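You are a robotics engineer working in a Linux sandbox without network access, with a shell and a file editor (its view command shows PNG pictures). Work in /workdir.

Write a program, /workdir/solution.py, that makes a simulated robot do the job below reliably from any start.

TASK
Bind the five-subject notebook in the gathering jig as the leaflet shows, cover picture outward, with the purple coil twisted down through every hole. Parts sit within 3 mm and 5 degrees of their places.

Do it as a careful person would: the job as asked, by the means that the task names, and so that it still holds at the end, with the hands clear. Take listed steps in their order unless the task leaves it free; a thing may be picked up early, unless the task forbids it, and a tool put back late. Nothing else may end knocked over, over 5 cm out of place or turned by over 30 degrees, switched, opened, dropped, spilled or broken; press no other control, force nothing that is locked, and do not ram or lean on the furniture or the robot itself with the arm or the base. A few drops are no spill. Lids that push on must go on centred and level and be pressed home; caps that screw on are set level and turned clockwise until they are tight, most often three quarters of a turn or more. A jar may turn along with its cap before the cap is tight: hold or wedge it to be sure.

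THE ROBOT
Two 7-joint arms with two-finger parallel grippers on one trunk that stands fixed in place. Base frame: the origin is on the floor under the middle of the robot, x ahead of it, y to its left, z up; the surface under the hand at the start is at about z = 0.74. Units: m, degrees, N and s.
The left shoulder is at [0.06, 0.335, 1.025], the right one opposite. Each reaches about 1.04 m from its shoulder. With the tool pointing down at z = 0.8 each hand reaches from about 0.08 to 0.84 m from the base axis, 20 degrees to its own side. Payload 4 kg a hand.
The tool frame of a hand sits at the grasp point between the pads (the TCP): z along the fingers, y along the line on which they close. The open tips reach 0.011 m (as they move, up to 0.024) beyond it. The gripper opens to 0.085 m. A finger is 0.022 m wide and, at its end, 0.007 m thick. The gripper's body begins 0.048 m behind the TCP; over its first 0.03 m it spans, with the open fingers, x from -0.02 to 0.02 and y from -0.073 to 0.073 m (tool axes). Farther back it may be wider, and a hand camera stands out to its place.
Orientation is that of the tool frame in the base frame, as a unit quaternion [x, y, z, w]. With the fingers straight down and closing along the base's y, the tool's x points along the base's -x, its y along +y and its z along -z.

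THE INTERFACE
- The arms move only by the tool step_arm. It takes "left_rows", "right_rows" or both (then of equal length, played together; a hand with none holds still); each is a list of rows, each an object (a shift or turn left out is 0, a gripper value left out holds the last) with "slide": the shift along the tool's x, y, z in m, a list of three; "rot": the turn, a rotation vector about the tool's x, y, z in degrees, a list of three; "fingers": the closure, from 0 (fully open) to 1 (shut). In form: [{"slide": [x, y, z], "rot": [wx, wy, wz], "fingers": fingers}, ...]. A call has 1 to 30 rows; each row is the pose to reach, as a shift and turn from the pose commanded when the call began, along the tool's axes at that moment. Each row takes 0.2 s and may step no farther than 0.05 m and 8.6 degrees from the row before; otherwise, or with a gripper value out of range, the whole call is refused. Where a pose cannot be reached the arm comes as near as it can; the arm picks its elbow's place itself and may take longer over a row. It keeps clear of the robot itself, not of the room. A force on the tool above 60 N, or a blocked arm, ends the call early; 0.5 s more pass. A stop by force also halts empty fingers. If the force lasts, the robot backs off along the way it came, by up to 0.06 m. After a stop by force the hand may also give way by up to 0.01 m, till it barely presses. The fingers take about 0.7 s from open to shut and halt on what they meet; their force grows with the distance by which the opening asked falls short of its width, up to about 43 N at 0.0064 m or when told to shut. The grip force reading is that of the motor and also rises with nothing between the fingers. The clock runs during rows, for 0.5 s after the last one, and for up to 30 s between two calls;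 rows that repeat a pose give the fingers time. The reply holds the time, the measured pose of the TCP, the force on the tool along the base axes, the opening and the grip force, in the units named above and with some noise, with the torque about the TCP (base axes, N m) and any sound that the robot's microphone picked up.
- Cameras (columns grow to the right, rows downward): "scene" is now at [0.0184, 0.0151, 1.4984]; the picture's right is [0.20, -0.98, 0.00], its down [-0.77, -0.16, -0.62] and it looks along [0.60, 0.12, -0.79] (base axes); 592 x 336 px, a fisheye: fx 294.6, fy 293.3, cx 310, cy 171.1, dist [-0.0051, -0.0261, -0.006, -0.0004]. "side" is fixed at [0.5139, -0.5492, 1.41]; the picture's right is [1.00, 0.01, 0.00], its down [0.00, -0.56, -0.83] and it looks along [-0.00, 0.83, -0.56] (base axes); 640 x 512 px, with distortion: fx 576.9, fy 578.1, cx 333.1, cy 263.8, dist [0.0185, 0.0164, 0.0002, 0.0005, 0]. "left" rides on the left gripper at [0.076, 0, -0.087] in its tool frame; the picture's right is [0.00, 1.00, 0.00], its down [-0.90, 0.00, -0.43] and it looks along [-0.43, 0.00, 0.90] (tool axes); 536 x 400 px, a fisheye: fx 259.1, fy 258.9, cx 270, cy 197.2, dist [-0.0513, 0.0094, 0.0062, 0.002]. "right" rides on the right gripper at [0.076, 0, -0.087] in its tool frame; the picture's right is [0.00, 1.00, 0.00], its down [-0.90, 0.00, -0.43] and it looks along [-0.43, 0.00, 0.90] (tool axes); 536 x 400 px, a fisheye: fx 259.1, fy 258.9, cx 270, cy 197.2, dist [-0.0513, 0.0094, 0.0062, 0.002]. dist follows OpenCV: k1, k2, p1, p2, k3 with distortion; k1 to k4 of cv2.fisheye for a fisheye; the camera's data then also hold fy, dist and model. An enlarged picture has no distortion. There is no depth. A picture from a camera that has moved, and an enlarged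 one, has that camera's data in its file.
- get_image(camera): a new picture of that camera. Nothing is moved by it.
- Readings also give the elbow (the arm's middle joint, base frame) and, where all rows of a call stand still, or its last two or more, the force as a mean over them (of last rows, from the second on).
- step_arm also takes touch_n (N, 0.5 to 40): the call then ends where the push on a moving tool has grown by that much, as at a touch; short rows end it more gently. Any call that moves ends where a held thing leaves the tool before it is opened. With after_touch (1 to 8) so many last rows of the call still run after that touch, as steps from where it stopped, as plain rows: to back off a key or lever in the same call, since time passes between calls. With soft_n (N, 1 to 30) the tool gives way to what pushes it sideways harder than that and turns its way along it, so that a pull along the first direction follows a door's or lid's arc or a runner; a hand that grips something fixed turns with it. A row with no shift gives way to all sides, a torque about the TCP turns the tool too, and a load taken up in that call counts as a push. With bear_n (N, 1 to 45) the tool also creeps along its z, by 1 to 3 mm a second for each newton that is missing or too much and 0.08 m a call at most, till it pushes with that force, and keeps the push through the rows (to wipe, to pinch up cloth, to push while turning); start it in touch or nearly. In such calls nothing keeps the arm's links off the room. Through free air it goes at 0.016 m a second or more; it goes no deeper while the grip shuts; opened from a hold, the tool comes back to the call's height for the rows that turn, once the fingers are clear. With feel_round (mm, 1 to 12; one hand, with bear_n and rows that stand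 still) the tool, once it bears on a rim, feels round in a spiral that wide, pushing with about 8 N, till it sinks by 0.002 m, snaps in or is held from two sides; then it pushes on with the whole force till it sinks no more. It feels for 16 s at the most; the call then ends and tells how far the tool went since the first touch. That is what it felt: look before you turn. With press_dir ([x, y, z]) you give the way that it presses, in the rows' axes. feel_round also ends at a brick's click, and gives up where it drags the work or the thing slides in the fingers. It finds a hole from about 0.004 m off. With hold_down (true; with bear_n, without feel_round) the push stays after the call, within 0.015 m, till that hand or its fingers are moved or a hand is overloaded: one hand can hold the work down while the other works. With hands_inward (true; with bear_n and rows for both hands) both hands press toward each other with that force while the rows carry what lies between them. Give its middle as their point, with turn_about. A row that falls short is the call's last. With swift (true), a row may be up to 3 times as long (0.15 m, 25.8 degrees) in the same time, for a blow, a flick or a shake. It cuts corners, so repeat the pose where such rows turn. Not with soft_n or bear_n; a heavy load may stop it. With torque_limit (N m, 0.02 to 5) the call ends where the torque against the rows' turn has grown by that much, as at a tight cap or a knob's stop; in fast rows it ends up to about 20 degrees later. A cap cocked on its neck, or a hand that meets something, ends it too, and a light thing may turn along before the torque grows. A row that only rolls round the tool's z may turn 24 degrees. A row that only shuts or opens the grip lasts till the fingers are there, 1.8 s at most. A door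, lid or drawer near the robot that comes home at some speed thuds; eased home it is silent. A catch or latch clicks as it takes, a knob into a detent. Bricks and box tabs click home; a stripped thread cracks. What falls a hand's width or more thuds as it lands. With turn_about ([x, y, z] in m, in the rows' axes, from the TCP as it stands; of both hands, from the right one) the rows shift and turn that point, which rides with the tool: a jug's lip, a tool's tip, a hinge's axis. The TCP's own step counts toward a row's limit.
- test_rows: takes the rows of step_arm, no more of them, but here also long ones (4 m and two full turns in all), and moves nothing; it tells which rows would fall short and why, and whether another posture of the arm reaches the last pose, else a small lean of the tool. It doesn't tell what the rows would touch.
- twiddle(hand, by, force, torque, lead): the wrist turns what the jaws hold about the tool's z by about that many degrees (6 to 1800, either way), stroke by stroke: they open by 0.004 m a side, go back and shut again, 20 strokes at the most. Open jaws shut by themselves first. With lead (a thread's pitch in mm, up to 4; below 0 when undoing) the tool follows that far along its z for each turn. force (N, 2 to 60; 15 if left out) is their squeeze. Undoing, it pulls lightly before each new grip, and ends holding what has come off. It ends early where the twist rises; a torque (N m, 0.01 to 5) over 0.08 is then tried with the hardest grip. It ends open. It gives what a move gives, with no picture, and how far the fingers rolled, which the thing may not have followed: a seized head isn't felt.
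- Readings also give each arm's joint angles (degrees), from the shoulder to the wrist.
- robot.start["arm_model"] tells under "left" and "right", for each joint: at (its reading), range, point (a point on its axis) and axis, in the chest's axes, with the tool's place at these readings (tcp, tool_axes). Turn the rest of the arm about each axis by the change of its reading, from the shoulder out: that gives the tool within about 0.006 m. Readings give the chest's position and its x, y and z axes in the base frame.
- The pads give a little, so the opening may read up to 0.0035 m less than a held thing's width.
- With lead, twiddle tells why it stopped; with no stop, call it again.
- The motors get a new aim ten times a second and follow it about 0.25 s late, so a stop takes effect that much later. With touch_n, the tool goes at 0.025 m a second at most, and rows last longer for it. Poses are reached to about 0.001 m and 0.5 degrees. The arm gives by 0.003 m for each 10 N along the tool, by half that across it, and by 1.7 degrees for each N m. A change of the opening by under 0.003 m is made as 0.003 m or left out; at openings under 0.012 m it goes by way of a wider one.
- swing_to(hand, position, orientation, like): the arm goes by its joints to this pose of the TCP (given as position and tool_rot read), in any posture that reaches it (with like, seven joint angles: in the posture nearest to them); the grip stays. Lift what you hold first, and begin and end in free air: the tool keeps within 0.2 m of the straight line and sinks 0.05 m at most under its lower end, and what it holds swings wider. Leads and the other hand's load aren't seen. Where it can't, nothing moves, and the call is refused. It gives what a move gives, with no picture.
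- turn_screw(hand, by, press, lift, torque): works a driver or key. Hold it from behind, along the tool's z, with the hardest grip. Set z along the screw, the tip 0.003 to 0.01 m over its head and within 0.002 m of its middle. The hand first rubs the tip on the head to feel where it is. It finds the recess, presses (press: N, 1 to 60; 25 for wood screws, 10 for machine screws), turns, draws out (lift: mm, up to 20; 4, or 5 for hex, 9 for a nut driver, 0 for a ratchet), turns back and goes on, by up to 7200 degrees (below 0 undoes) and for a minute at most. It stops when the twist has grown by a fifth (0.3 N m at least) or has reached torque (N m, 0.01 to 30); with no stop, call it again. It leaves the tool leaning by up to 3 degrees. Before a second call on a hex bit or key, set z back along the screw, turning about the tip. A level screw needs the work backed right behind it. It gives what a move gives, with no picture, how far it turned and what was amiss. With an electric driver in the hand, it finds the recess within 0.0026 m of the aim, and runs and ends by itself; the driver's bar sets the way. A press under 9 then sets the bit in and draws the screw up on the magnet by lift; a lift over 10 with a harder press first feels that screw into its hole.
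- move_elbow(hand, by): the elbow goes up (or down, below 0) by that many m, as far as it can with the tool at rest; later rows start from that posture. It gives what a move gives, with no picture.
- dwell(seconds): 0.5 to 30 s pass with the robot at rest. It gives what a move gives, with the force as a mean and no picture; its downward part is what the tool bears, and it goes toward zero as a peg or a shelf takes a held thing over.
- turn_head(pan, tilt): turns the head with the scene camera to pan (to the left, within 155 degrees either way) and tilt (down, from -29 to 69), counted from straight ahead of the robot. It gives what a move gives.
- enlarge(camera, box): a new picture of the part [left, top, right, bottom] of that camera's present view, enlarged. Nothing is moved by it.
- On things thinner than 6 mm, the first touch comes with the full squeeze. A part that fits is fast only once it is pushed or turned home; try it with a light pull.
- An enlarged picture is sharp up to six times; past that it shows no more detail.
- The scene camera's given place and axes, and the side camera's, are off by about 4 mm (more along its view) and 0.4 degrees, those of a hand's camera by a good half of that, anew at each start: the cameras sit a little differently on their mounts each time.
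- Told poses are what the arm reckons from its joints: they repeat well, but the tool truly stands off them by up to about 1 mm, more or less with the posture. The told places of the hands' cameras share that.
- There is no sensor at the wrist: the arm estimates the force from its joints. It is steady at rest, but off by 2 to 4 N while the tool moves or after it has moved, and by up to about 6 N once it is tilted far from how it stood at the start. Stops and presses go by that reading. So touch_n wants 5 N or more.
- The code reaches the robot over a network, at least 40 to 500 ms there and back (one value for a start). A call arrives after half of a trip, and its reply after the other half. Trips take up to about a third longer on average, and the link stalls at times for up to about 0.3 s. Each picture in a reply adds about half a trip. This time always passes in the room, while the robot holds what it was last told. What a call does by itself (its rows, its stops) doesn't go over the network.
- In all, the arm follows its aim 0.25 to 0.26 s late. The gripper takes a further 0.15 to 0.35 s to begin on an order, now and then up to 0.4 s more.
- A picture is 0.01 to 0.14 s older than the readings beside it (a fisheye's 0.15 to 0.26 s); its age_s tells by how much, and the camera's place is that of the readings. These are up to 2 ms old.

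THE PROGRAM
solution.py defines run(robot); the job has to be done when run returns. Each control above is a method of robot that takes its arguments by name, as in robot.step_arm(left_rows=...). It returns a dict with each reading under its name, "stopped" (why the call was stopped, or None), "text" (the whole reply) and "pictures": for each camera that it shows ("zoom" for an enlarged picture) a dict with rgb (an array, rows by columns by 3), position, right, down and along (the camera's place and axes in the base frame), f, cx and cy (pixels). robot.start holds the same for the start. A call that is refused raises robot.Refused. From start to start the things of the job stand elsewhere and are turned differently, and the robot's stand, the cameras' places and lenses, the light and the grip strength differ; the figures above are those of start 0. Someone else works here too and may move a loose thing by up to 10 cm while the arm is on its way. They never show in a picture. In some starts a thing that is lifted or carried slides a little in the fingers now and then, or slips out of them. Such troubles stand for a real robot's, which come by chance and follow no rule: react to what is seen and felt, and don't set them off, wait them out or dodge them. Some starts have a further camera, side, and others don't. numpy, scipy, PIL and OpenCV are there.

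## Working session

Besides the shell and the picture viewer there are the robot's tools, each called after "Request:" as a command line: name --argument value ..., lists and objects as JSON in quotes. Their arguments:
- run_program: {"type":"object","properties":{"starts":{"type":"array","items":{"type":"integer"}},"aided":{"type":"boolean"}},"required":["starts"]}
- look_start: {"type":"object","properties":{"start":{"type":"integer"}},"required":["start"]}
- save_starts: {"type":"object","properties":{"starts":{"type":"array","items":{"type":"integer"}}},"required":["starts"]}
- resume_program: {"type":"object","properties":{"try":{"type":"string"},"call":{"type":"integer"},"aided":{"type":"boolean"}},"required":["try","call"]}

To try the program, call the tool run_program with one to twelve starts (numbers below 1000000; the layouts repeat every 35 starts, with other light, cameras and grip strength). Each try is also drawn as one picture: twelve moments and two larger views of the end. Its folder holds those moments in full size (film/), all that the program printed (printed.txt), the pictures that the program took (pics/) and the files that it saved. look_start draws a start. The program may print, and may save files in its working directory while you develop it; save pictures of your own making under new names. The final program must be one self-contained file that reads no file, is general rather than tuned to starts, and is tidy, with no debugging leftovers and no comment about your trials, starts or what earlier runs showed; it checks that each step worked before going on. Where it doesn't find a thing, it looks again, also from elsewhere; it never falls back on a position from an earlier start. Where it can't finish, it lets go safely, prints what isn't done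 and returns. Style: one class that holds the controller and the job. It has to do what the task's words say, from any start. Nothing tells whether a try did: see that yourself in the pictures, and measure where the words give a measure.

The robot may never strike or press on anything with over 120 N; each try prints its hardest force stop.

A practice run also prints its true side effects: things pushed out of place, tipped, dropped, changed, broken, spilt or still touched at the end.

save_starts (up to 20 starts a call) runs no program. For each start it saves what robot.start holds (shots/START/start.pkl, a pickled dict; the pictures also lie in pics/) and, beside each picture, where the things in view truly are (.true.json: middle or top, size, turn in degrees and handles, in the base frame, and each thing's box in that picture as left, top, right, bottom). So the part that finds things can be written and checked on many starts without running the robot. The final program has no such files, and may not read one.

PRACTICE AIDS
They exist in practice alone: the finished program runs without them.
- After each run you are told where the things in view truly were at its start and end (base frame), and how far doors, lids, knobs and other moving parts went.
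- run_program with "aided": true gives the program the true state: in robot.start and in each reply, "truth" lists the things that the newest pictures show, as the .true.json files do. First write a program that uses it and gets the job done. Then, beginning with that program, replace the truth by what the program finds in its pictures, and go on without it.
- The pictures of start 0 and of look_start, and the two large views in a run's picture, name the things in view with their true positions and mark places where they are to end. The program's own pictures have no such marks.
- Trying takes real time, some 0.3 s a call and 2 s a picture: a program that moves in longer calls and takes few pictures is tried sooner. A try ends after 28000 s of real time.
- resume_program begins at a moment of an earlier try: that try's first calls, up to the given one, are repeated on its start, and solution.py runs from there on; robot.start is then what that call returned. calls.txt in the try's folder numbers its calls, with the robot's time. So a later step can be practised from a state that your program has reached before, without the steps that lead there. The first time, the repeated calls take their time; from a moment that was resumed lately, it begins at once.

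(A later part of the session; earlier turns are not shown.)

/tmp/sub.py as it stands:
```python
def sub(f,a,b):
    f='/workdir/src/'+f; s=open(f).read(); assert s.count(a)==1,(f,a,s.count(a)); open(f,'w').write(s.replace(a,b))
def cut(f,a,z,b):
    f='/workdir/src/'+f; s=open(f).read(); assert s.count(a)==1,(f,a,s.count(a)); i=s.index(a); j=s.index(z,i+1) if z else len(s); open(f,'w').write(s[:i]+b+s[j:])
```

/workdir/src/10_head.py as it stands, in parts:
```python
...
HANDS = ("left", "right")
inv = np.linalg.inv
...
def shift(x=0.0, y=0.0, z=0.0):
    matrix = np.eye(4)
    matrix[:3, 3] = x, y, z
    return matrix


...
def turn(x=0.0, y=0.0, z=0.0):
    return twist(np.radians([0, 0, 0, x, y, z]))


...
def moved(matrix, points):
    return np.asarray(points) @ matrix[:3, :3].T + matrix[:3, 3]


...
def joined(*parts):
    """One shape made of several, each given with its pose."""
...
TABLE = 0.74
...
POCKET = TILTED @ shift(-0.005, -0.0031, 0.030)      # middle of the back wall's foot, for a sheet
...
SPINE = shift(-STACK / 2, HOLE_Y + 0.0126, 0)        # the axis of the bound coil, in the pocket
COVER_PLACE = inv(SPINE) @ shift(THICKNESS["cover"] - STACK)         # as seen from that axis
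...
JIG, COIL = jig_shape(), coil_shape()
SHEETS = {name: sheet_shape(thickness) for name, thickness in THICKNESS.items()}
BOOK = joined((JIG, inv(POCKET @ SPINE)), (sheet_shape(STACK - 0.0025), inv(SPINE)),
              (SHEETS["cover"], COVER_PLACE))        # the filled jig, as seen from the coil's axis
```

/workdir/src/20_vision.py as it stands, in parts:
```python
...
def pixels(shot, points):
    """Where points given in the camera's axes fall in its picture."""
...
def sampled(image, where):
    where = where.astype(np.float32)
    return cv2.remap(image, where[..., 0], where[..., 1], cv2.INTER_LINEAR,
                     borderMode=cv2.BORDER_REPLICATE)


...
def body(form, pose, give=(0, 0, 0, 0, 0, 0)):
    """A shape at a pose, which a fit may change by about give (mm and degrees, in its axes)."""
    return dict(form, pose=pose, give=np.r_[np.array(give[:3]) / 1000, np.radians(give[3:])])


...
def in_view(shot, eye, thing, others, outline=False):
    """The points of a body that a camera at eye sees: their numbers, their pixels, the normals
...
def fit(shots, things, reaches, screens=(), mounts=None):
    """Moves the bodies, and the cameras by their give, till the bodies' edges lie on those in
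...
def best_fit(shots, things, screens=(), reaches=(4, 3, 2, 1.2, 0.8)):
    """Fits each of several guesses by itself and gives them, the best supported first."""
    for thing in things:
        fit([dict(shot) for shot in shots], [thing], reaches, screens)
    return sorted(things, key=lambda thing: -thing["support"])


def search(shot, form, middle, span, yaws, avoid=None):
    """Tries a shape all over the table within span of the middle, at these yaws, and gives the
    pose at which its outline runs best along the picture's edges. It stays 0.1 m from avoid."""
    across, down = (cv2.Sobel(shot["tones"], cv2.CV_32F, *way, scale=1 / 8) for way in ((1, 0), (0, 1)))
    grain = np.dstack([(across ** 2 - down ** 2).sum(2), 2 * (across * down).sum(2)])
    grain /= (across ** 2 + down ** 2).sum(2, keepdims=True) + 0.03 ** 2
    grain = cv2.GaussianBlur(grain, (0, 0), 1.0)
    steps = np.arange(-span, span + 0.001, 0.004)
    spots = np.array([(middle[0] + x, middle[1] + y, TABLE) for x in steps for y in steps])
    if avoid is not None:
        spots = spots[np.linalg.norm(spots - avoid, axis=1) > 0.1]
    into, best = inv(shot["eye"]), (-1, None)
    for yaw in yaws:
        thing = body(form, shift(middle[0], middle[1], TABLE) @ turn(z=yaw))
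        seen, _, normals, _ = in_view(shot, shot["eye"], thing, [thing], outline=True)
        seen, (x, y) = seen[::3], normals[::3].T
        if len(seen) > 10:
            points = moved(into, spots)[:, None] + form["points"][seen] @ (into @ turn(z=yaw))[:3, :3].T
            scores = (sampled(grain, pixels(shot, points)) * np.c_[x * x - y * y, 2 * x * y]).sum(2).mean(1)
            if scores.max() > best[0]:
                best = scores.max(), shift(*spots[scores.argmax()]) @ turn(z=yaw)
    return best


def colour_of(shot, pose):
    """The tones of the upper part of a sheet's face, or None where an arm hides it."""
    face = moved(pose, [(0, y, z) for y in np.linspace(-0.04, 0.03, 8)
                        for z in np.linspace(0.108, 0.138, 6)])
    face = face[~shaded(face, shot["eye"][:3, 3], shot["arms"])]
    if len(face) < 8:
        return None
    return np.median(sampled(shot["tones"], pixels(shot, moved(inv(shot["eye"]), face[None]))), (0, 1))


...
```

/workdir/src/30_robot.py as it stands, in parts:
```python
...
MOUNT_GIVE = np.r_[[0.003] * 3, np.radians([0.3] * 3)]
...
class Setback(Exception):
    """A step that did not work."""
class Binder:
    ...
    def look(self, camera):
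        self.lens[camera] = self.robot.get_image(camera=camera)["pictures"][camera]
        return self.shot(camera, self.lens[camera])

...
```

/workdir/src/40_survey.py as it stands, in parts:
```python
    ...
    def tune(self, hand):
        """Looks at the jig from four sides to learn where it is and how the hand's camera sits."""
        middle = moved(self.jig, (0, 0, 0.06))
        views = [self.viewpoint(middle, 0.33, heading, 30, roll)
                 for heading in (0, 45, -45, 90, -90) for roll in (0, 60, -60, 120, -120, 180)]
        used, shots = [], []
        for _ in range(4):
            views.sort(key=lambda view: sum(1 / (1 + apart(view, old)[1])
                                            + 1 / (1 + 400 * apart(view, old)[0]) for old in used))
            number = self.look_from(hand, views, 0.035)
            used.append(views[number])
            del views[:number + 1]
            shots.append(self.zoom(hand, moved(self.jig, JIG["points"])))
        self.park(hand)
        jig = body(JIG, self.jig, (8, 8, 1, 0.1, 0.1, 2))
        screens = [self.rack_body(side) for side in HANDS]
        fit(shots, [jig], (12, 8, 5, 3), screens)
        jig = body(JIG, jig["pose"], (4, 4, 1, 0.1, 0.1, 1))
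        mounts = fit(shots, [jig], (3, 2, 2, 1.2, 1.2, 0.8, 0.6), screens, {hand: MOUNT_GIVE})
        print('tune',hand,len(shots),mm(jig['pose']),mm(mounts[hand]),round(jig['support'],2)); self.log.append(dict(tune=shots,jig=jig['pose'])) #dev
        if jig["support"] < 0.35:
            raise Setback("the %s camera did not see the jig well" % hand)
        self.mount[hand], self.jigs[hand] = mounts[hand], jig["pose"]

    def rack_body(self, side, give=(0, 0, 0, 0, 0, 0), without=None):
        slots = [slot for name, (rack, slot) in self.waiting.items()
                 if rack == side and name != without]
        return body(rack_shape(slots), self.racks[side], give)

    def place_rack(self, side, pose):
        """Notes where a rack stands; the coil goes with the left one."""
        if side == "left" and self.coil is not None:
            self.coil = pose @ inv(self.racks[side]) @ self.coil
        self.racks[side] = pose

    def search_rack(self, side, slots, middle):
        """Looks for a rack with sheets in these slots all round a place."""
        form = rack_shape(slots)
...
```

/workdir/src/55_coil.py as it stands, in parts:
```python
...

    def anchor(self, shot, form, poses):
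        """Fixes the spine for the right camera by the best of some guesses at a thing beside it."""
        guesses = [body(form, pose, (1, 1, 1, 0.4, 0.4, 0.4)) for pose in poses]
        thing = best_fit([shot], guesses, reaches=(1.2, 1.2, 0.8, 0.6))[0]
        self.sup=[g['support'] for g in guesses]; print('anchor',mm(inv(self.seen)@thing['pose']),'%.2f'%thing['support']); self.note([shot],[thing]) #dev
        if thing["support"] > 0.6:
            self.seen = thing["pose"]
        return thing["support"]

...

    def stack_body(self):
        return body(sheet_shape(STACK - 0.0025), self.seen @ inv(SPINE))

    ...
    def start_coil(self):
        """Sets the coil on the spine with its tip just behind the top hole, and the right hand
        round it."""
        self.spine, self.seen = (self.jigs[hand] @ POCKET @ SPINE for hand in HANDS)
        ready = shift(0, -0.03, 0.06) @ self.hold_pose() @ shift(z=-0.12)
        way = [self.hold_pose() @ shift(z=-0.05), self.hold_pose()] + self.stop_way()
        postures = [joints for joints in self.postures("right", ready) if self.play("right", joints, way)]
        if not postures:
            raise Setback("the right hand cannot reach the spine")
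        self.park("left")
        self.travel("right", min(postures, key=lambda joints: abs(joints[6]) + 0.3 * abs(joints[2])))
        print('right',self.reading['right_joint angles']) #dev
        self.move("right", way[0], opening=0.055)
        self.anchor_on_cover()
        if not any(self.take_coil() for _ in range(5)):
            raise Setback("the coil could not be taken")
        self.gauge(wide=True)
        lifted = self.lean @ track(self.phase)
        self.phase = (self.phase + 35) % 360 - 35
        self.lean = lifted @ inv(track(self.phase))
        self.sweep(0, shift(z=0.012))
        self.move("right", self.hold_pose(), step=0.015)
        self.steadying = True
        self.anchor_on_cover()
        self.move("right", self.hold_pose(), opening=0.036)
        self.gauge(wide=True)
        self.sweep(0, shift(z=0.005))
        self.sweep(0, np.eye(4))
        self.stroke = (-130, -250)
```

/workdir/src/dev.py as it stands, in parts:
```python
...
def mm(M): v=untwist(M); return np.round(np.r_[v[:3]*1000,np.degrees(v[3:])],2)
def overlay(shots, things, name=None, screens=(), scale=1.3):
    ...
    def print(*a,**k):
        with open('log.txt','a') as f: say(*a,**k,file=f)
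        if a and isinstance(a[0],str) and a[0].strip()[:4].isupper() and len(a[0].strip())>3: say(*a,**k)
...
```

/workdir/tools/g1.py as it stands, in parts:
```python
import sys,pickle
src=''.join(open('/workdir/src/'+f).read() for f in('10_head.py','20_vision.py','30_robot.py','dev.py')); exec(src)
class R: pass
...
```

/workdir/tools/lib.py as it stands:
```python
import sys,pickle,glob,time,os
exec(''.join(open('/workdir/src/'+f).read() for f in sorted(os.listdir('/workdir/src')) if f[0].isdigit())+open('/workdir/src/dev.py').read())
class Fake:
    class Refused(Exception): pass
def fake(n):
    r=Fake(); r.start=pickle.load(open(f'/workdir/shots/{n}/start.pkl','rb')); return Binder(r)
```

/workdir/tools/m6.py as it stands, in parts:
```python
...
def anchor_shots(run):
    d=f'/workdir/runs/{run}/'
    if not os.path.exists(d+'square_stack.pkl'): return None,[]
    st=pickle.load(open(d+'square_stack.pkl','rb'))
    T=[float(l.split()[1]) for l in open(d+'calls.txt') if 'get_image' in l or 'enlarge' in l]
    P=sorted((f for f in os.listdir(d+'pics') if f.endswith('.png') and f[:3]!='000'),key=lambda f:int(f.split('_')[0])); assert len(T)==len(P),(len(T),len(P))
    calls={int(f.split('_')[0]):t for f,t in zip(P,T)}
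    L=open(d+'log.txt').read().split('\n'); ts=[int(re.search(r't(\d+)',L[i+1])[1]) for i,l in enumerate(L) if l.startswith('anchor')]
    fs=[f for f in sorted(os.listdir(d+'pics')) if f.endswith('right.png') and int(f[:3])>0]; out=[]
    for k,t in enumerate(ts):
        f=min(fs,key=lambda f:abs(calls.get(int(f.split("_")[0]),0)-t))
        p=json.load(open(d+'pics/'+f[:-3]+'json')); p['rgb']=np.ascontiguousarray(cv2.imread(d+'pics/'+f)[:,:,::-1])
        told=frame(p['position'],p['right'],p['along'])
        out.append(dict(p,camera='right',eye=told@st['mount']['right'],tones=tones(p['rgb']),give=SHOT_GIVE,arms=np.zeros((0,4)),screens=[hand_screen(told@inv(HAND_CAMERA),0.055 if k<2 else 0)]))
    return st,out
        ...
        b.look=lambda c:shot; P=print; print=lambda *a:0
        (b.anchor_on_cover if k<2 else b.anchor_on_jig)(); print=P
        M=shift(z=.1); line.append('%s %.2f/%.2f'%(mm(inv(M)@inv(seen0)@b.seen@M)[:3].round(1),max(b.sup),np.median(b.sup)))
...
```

View /workdir/v/a.png

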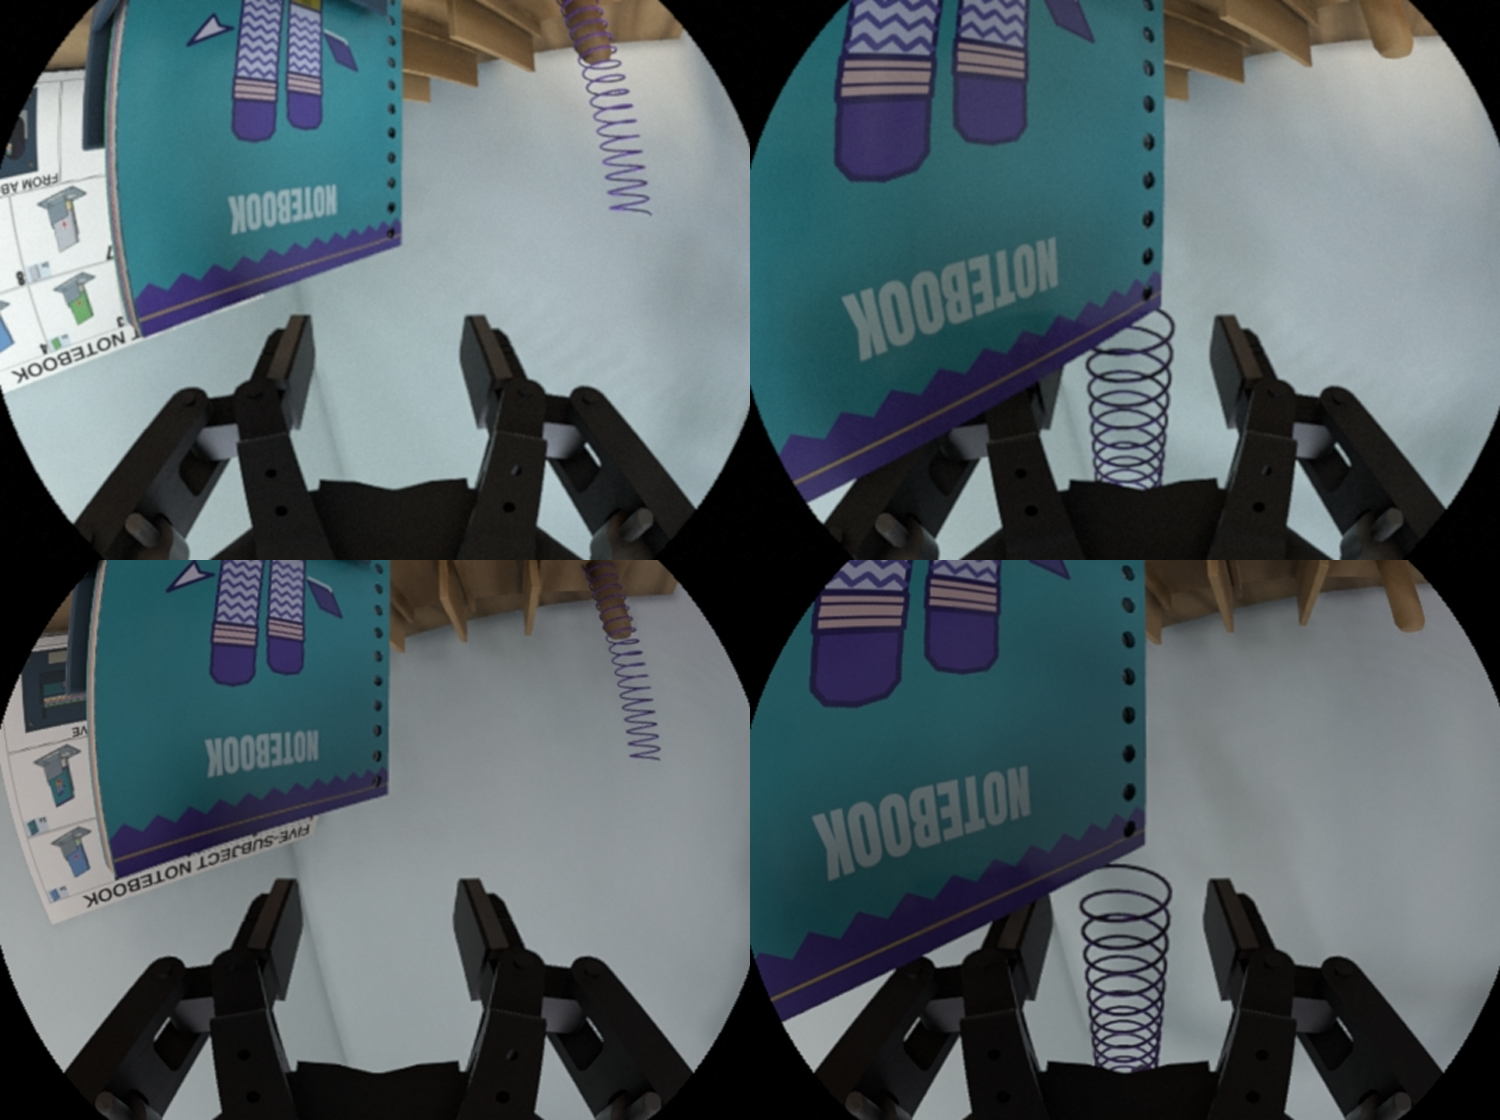

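View /workdir/v/b.png

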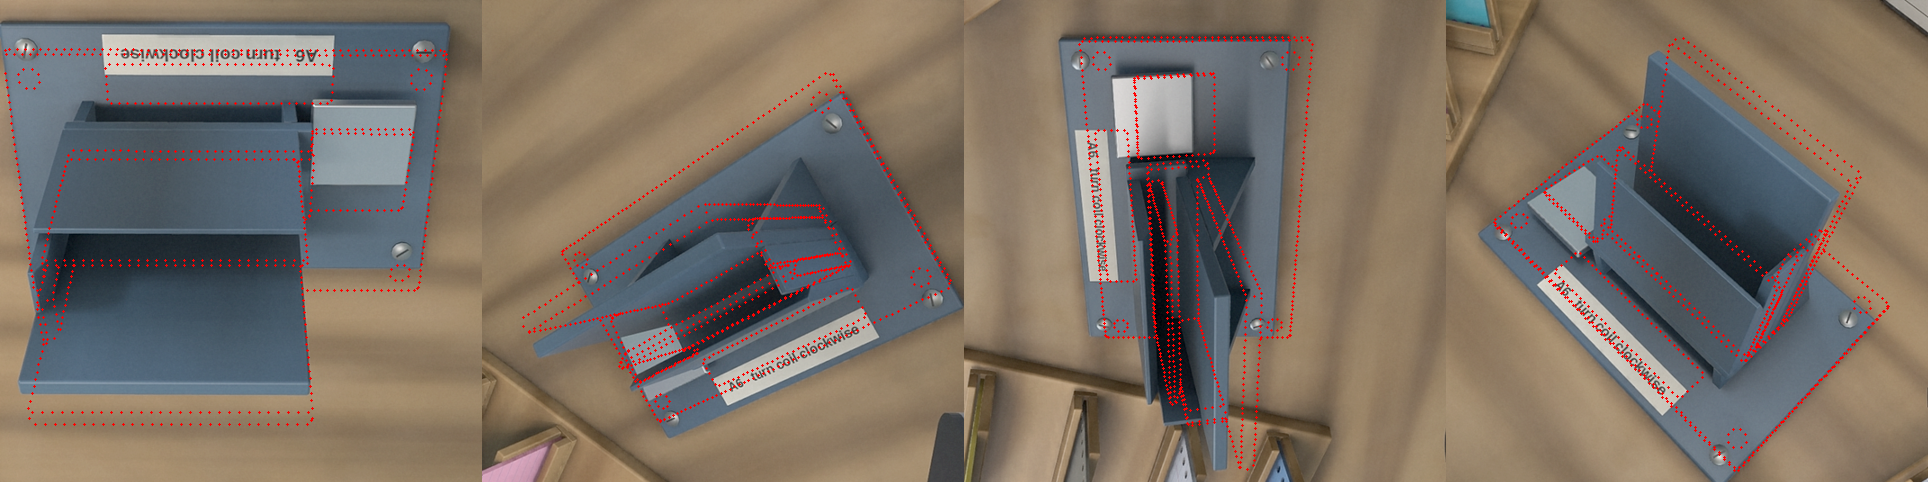

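```bash
cd /workdir && cat > /tmp/t.py <<'EOF'
exec(open('/workdir/tools/m6.py').read().split("if __name__")[0])
ims=[]
form = dict(joined((SHEETS["cover"], COVER_PLACE @ shift(y=0.0009))), solids=BOOK["solids"])
for run in ('036_start85','036_start117'):
    st,shots=anchor_shots(run); seen0=st['jigs']['right']@POCKET@SPINE
    print(mm(st['jigs']['right']),mm(st['jigs']['left']),mm(st['mount']['right']))
    print([l for l in open(f'/workdir/runs/{run}/log.txt') if l.startswith('tune')])
    shot=shots[0]; o=body(form,seen0,(2,2,2,.4,.4,.4)); fit([dict(shot)],[o],(4,3,2)); print(mm(inv(seen0)@o['pose']))
    G=[body(form,seen0@shift(x/1000,y/1000,z/1000),(2,2,2,.4,.4,.4)) for x in range(-9,10,3) for y in range(-9,10,3) for z in (-3,0,3)]
    G=best_fit([shot],G,reaches=(2,1.2,1.2,.8,.6))
    for g in G[:4]: print(mm(inv(seen0)@g['pose']),g['support'])
    ims+=[overlay([shot],[body(form,seen0),o],scale=1.4),overlay([shot],G[:1],scale=1.4)]
cv2.imwrite('/workdir/v/a.png',np.vstack([np.hstack(ims[:2]),np.hstack(ims[2:])]))
EOF
python3 /tmp/t.py
```

```text
[562.13 194.78 738.11   0.06  -0.06  -0.13] [558.21 191.95 740.25  -0.03   0.02   0.13] [ 0.44 -0.48  0.71 -0.1  -0.18 -0.05]
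['tune left 4 [558.21 191.95 740.25  -0.03   0.02   0.13] [-1.42 -0.03  0.07 -0.05  0.17  0.34] 0.81\n', 'tune right 4 [562.13 194.78 738.11   0.06  -0.06  -0.13] [ 0.44 -0.48  0.71 -0.1  -0.18 -0.05] 0.54\n']
[-1.51  0.66  1.49 -0.14 -0.13 -0.04]
[-5.6   2.04  0.76  0.22  0.3  -0.02] 0.9032258064516129
[-5.51  2.25  1.03  0.3   0.3   0.02] 0.896774193548387
[-4.27  3.57  0.88 -0.06  0.28 -0.18] 0.7935483870967742
[-4.34  3.4   0.74 -0.08  0.27 -0.19] 0.7870967741935484
[656.45 141.03 741.91   0.     0.07   0.04] [656.77 142.42 740.29   0.02   0.04   0.11] [-0.21 -0.28  2.65 -0.06  0.03  0.01]
['tune left 4 [656.77 142.42 740.29   0.02   0.04   0.11] [-0.13 -1.34 -2.2  -0.13  0.09 -0.17] 0.89\n', 'tune right 4 [656.45 141.03 741.91   0.     0.07   0.04] [-0.21 -0.28  2.65 -0.06  0.03  0.01] 0.75\n']
[ 0.3  -0.06  0.79  0.06  0.13 -0.01]
[-1.44 -1.96 -4.16  0.22  0.31 -0.08] 0.9523809523809523
[-1.95 -2.6  -3.28 -0.07  0.37 -0.25] 0.8378378378378378
[-0.52 -0.37 -4.07  0.01  0.45 -0.17] 0.82
[-0.14 -0.14 -4.05  0.01  0.37 -0.21] 0.82
```

View /workdir/v/a.png

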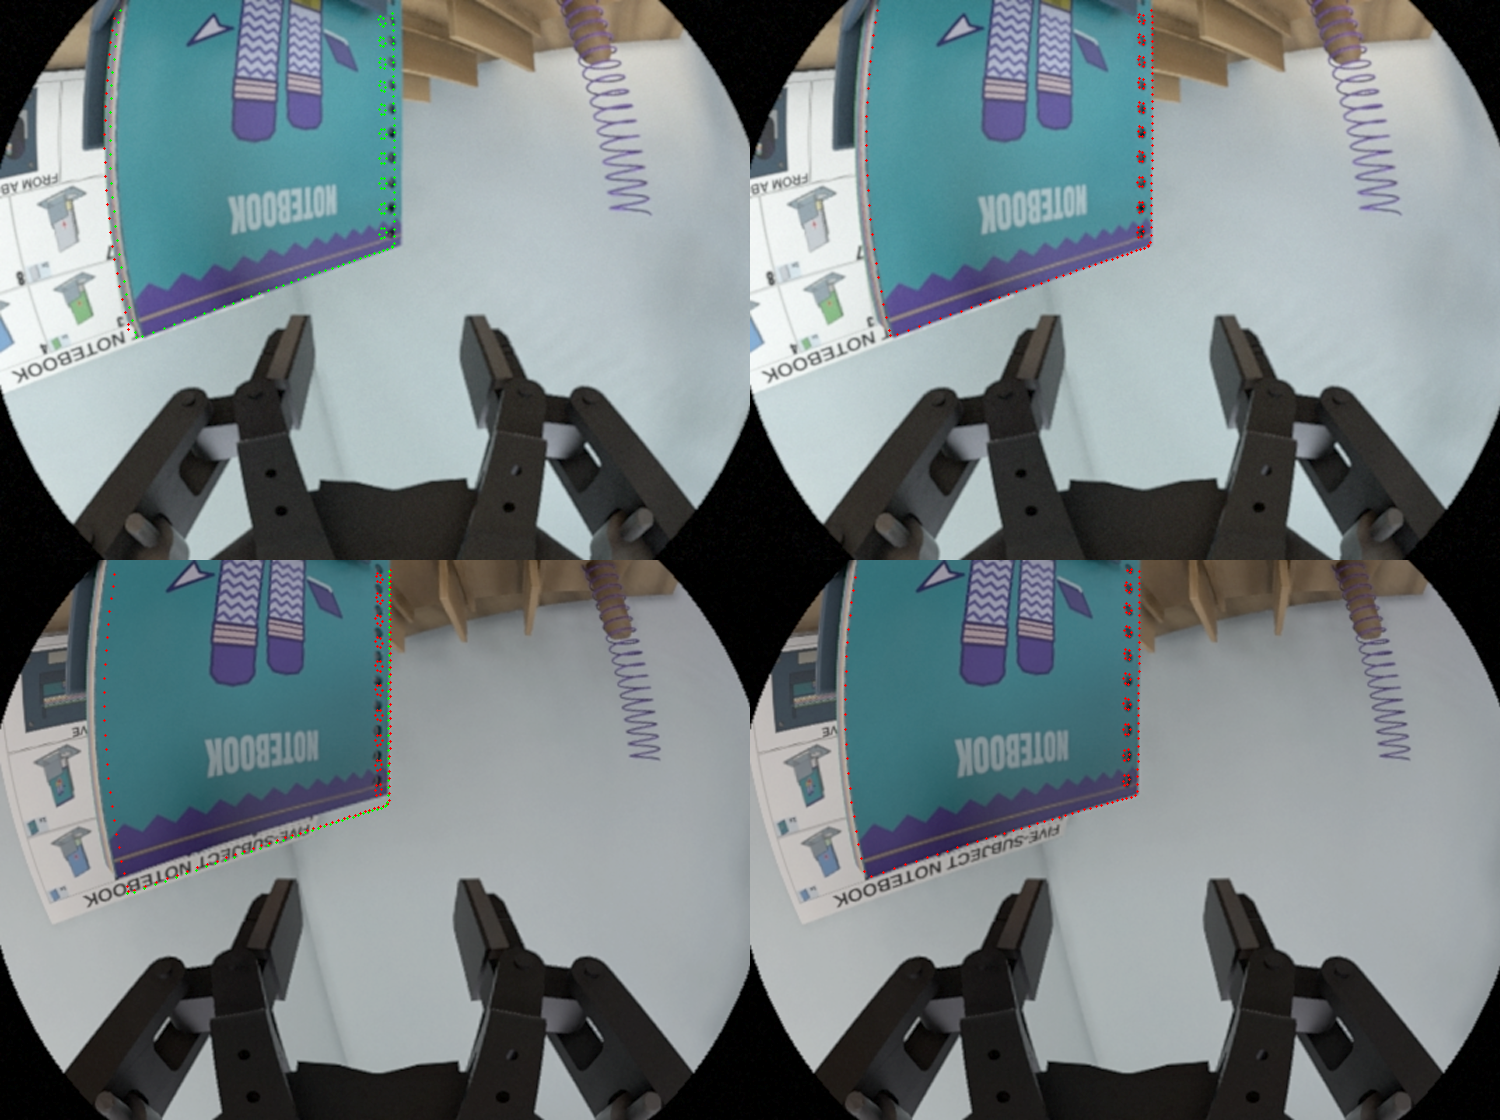

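```bash
cd /workdir && python3 - <<'EOF'
exec(open('/tmp/sub.py').read())
cut('20_vision.py','def search(shot, form','def colour_of','''def agreement(shot, thing, offsets, outline=False):
    """How well the edges of a body run along those of a picture, for each of many shifts of it."""
    across, down = (cv2.Sobel(shot["tones"], cv2.CV_32F, *way, scale=1 / 8) for way in ((1, 0), (0, 1)))
    grain = np.dstack([(across ** 2 - down ** 2).sum(2), 2 * (across * down).sum(2)])
    grain /= (across ** 2 + down ** 2).sum(2, keepdims=True) + 0.03 ** 2
    grain = cv2.GaussianBlur(grain, (0, 0), 1.0)
    seen, _, normals, _ = in_view(shot, shot["eye"], thing, [thing], outline)
    if len(seen) < 30:
        return np.zeros(len(offsets))
    every = 3 if outline else 1
    (x, y), into = normals[::every].T, inv(shot["eye"])
    points = moved(into @ thing["pose"], thing["points"][seen[::every]]) + (offsets @ into[:3, :3].T)[:, None]
    return (sampled(grain, pixels(shot, points)) * np.c_[x * x - y * y, 2 * x * y]).sum(2).mean(1)


def lattice(step, *spans):
    """All shifts in such steps that are within these spans along x, y and z."""
    return step * np.array(list(itertools.product(
        *[range(-round(span / step), round(span / step) + 1) for span in spans])))


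def search(shot, form, middle, span, yaws, avoid=None):
    """Tries a shape all over the table within span of the middle, at these yaws, and gives the
    pose at which its outline runs best along the picture's edges. It stays 0.1 m from avoid."""
    middle, offsets = np.r_[middle[:2], TABLE], lattice(0.004, span, span, 0)
    if avoid is not None:
        offsets = offsets[np.linalg.norm(middle + offsets - avoid, axis=1) > 0.1]
    scores = np.array([agreement(shot, body(form, shift(*middle) @ turn(z=yaw)), offsets, outline=True)
                       for yaw in yaws])
    yaw, spot = np.unravel_index(scores.argmax(), scores.shape)
    return scores.max(), shift(*middle + offsets[spot]) @ turn(z=yaws[yaw])


''')
cut('55_coil.py','    def anchor(self, shot','    def stack_body(self):','''    def anchor(self, form, span, least):
        """Fixes the spine for the right camera by a thing beside it, which is given in the spine's
        axes and looked for within that span. Tells whether it had at least that support."""
        shot, form = self.look("right"), dict(form, solids=BOOK["solids"])
        offsets = lattice(0.001, span, span, span)
        scores, guesses = agreement(shot, body(form, self.seen), offsets), []
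        for _ in range(10):
            best = offsets[scores.argmax()]
            scores[np.linalg.norm(offsets - best, axis=1) < 0.0012] = -1
            guesses.append(body(form, shift(*best) @ self.seen, (1, 1, 1, 0.4, 0.4, 0.4)))
        thing = best_fit([shot], guesses, reaches=(1.2, 1.2, 0.8, 0.6))[0]
        self.sup=[g['support'] for g in guesses]; print('anchor',mm(inv(self.seen)@thing['pose']),'%.2f'%thing['support']); self.note([shot],[thing]) #dev
        if thing["support"] > least:
            self.seen = thing["pose"]
        return thing["support"] > least

    def anchor_on_cover(self, span):
        form = joined((SHEETS["cover"], COVER_PLACE @ shift(y=0.0009)))
        if not any(self.anchor(form, span + 0.002 * again, 0.8 - 0.1 * again) for again in range(3)):
            raise Setback("the cover's holes are not seen")

    def anchor_on_jig(self):
        self.anchor(joined((JIG, inv(POCKET @ SPINE))), 0.003, 0.6)

''')
s=open('/workdir/src/55_coil.py').read()
s=s.replace("self.anchor_on_cover()","self.anchor_on_cover(0.009)",1).replace("self.anchor_on_cover()","self.anchor_on_cover(0.003)",1); open('/workdir/src/55_coil.py','w').write(s)
cut('40_survey.py','''        jig = body(JIG, self.jig, (8, 8, 1''','''        print('tune',''','''        jig, mount = self.fit_mount(hand, shots)
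''')
sub('40_survey.py',"mm(mounts[hand])","mm(mount)")
sub('40_survey.py','''        if jig["support"] < 0.35:
            raise Setback("the %s camera did not see the jig well" % hand)
        self.mount[hand], self.jigs[hand] = mounts[hand], jig["pose"]
''','''        if jig["support"] < 0.35:
            raise Setback("the %s camera did not see the jig well" % hand)
        self.mount[hand], self.jigs[hand] = mount, jig["pose"]

    def fit_mount(self, hand, shots):
        """The jig and the camera's error that suit these pictures best, from a start by each."""
        offsets, found = lattice(0.001, 0.03, 0.03, 0), []
        screens = [self.rack_body(side) for side in HANDS]
        for shot in shots:
            best = offsets[agreement(shot, body(JIG, self.jig), offsets).argmax()]
            jig = body(JIG, shift(*best) @ self.jig, (4, 4, 1, 0.1, 0.1, 1))
            mounts = fit([dict(shot) for shot in shots], [jig], (6, 4, 3, 2, 2, 1.2, 1.2, 0.8, 0.6),
                         screens, {hand: MOUNT_GIVE})
            found.append((jig, mounts[hand]))
        self.sup=[round(j['support'],2) for j,_ in found] #dev
        return max(found, key=lambda pair: pair[0]["support"])
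''')
s=open('tools/m6.py').read().replace("(b.anchor_on_cover if k<2 else b.anchor_on_jig)()","b.anchor_on_cover((.009,.003)[k]) if k<2 else b.anchor_on_jig()")
s=s.replace("if l.startswith('anchor')]","if l.startswith('anchor')]; ts=[t for i,t in enumerate(ts) if i==0 or t-ts[i-1]>9]")
open('tools/m6.py','w').write(s)
EOF
sed -n '/def tune/,/def fit_mount/p' src/40_survey.py | tail -12; time (python3 tools/m6.py 034 036_start1 > /tmp/o1 &  python3 tools/m6.py 035 036_start7 036_start8 > /tmp/o2; wait); cat /tmp/o1 /tmp/o2
```

```text
            number = self.look_from(hand, views, 0.035)
            used.append(views[number])
            del views[:number + 1]
            shots.append(self.zoom(hand, moved(self.jig, JIG["points"])))
        self.park(hand)
        jig, mount = self.fit_mount(hand, shots)
        print('tune',hand,len(shots),mm(jig['pose']),mm(mount),round(jig['support'],2)); self.log.append(dict(tune=shots,jig=jig['pose'])) #dev
        if jig["support"] < 0.35:
            raise Setback("the %s camera did not see the jig well" % hand)
        self.mount[hand], self.jigs[hand] = mount, jig["pose"]

    def fit_mount(self, hand, shots):
435 [-1.9 -0.3 -0.5] 0.90/0.78 | [-1.5  0.8  0.1] 0.97/0.95 | [-0.9  0.3 -0.3] 0.79/0.77 | [1.1 0.5 0.2] 0.90/0.85
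436 [ 1.2 -1.8 -1.9] 0.94/0.89 | [ 1.5 -0.7 -1.6] 0.95/0.91 | [ 1.7 -1.  -1.4] 0.83/0.82 | [ 2.7 -1.5 -1.1] 0.92/0.92
437 [-1.2 -1.3 -2.3] 0.92/0.83 | [-0.5  0.3 -2.1] 0.96/0.96 | [-1.6 -0.2 -2.2] 0.86/0.85 | [ 0.2 -0.  -2. ] 0.95/0.93
438 [ 2. -0.  1.] 0.96/0.94 | [1.8 0.1 1.4] 0.98/0.91 | [2.7 0.1 0.7] 0.82/0.80 | [ 2.4 -0.2  0.8] 0.91/0.89
446 [-0.5  0.6  0.6] 0.93/0.88 | [-0.8  1.6  1.2] 0.95/0.93 | [-0.8  0.2  0.7] 0.77/0.75 | [0.3 0.9 1.5] 0.89/0.84
447 [ 1.5 -2.4 -2.5] 0.93/0.85 | [ 1.  -1.8 -2.7] 0.98/0.95 | [ 0.7 -2.2 -2.5] 0.88/0.85 | [ 1.3 -2.4 -2. ] 0.95/0.94
449 [2.3 0.9 1.8] 0.98/0.90 | [2.1 1.5 0.8] 0.97/0.94
451 [-1.8  1.  -0.8] 0.92/0.84 | [-1.2  1.7 -0.5] 0.98/0.97
453 [-1.   0.  -0.1] 0.91/0.82 | [-0.3  0.4  0.8] 0.99/0.97
454 [ 1.6 -1.  -0.6] 0.90/0.83 | [ 1.5 -0.8  0. ] 0.98/0.92 | [ 1.4 -1.3 -0.6] 0.81/0.79 | [ 2. -1.  0.] 0.90/0.87
6107 [-3.   0.9 -0. ] 0.82/0.80 | [-2.   2.9  1.2] 0.90/0.87 | [-1.4  1.3  1.1] 0.76/0.70 | [-0.7  1.8  1.4] 0.91/0.90
6110 [ 2.7 -0.5  1. ] 0.95/0.93 | [3.  0.4 1.1] 0.97/0.91 | [ 3.  -0.4  0.4] 0.82/0.80 | [ 2.8 -0.4  0.8] 0.94/0.92
6112 [ 0.8 -1.8 -0.6] 0.95/0.94 | [ 0.8 -1.6 -0.8] 0.95/0.90 | [ 1.1 -1.2 -0.9] 0.76/0.73 | [ 1.4 -1.2 -0.3] 0.95/0.92
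6114 [-0.2 -0.   0.3] 0.93/0.86 | [0.6 1.4 0.6] 0.96/0.96 | [ 0.3 -0.2  0.5] 0.74/0.69 | [1.6 0.2 0.5] 0.94/0.92
6117 [-0.9 -2.4 -4. ] 0.97/0.88 | [-0.2 -1.5 -4.2] 0.96/0.95
6122 [ 2.1 -1.5 -0.9] 0.90/0.89 | [ 2.  -1.6 -0.3] 0.96/0.91 | [ 1.3 -1.9 -0.8] 0.80/0.77 | [ 1.8 -1.8 -0.6] 0.93/0.92
549 [0.8 1.1 1.3] 0.89/0.80 | [1.  2.1 2.1] 0.95/0.95 | [1.6 0.3 1.4] 0.82/0.79 | [2.3 0.4 1.8] 0.95/0.94
550 [ 1.2 -2.3 -1.3] 0.92/0.86 | [ 1.  -1.6 -1.1] 0.98/0.97
551 [-1.4 -0.3 -0.4] 0.92/0.81 | [-0.4  1.1 -0. ] 0.97/0.97
553 [-0.5 -0.6  0.2] 0.90/0.80 | [0.2 1.  0.6] 0.99/0.99 | [-1.4  0.9  0.5] 0.80/0.76 | [-0.7  1.8  1. ] 0.92/0.90
571 [ 2.7 -1.2  1. ] 0.96/0.85 | [ 2.1 -0.5  0.9] 0.98/0.93
572 [ 1.4 -0.4  1.5] 0.92/0.85 | [ 0.9 -0.1  1.5] 0.97/0.94 | [1.  0.4 1. ] 0.74/0.71
575 [-0.2 -0.3 -0.6] 0.96/0.94 | [-0.5  0.1 -1. ] 0.97/0.94 | [ 0.7 -0.  -1.2] 0.82/0.81
577 [ 1.9 -0.3  1.6] 0.96/0.85 | [2.  0.3 1.7] 0.97/0.97 | [ 1.4 -0.9  1.4] 0.86/0.83 | [ 2.  -1.1  1.7] 0.93/0.93
578 [-2.  -1.  -3.1] 0.90/0.82 | [-2.   0.2 -2.7] 0.96/0.92 | [-0.8 -1.2 -2.2] 0.83/0.81 | [-0.6 -1.  -2.2] 0.97/0.95
579 [ 0.3 -1.5 -2. ] 0.95/0.80 | [ 0.6 -0.3 -1.8] 0.95/0.91
582 [ 1.  -2.1 -0.9] 0.95/0.87 | [ 1.2 -1.7 -0.4] 0.98/0.93
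587 [ 0.4 -0.2 -1.8] 0.95/0.82 | [ 0.4  1.  -1.2] 0.97/0.95
674 [ 4.4 -3.1 -2.4] 0.98/0.93 | [ 4.  -3.1 -2. ] 0.98/0.94
684 [1.7 0.5 1. ] 0.92/0.91 | [1.4 1.6 1.5] 0.95/0.92 | [1.8 0.3 1. ] 0.80/0.78 | [2.6 0.1 1. ] 0.94/0.93
685 [-4.8  1.6  0.8] 0.92/0.81 | [-4.7  2.3  0.9] 0.92/0.82
686 [-1.  -1.  -3.1] 0.93/0.89 | [-0.4  0.1 -2.8] 0.97/0.94 | [-1.3 -0.3 -2.7] 0.85/0.82 | [-0.4 -0.1 -2.5] 0.92/0.91
688 [-1.   1.4  1. ] 0.93/0.83 | [-0.6  2.4  1.3] 0.96/0.95 | [-1.1  1.5  0.8] 0.79/0.73 | [0.9 1.8 0.7] 0.90/0.88
real	0m8.547s
user	0m15.358s
sys	0m0.530s
```

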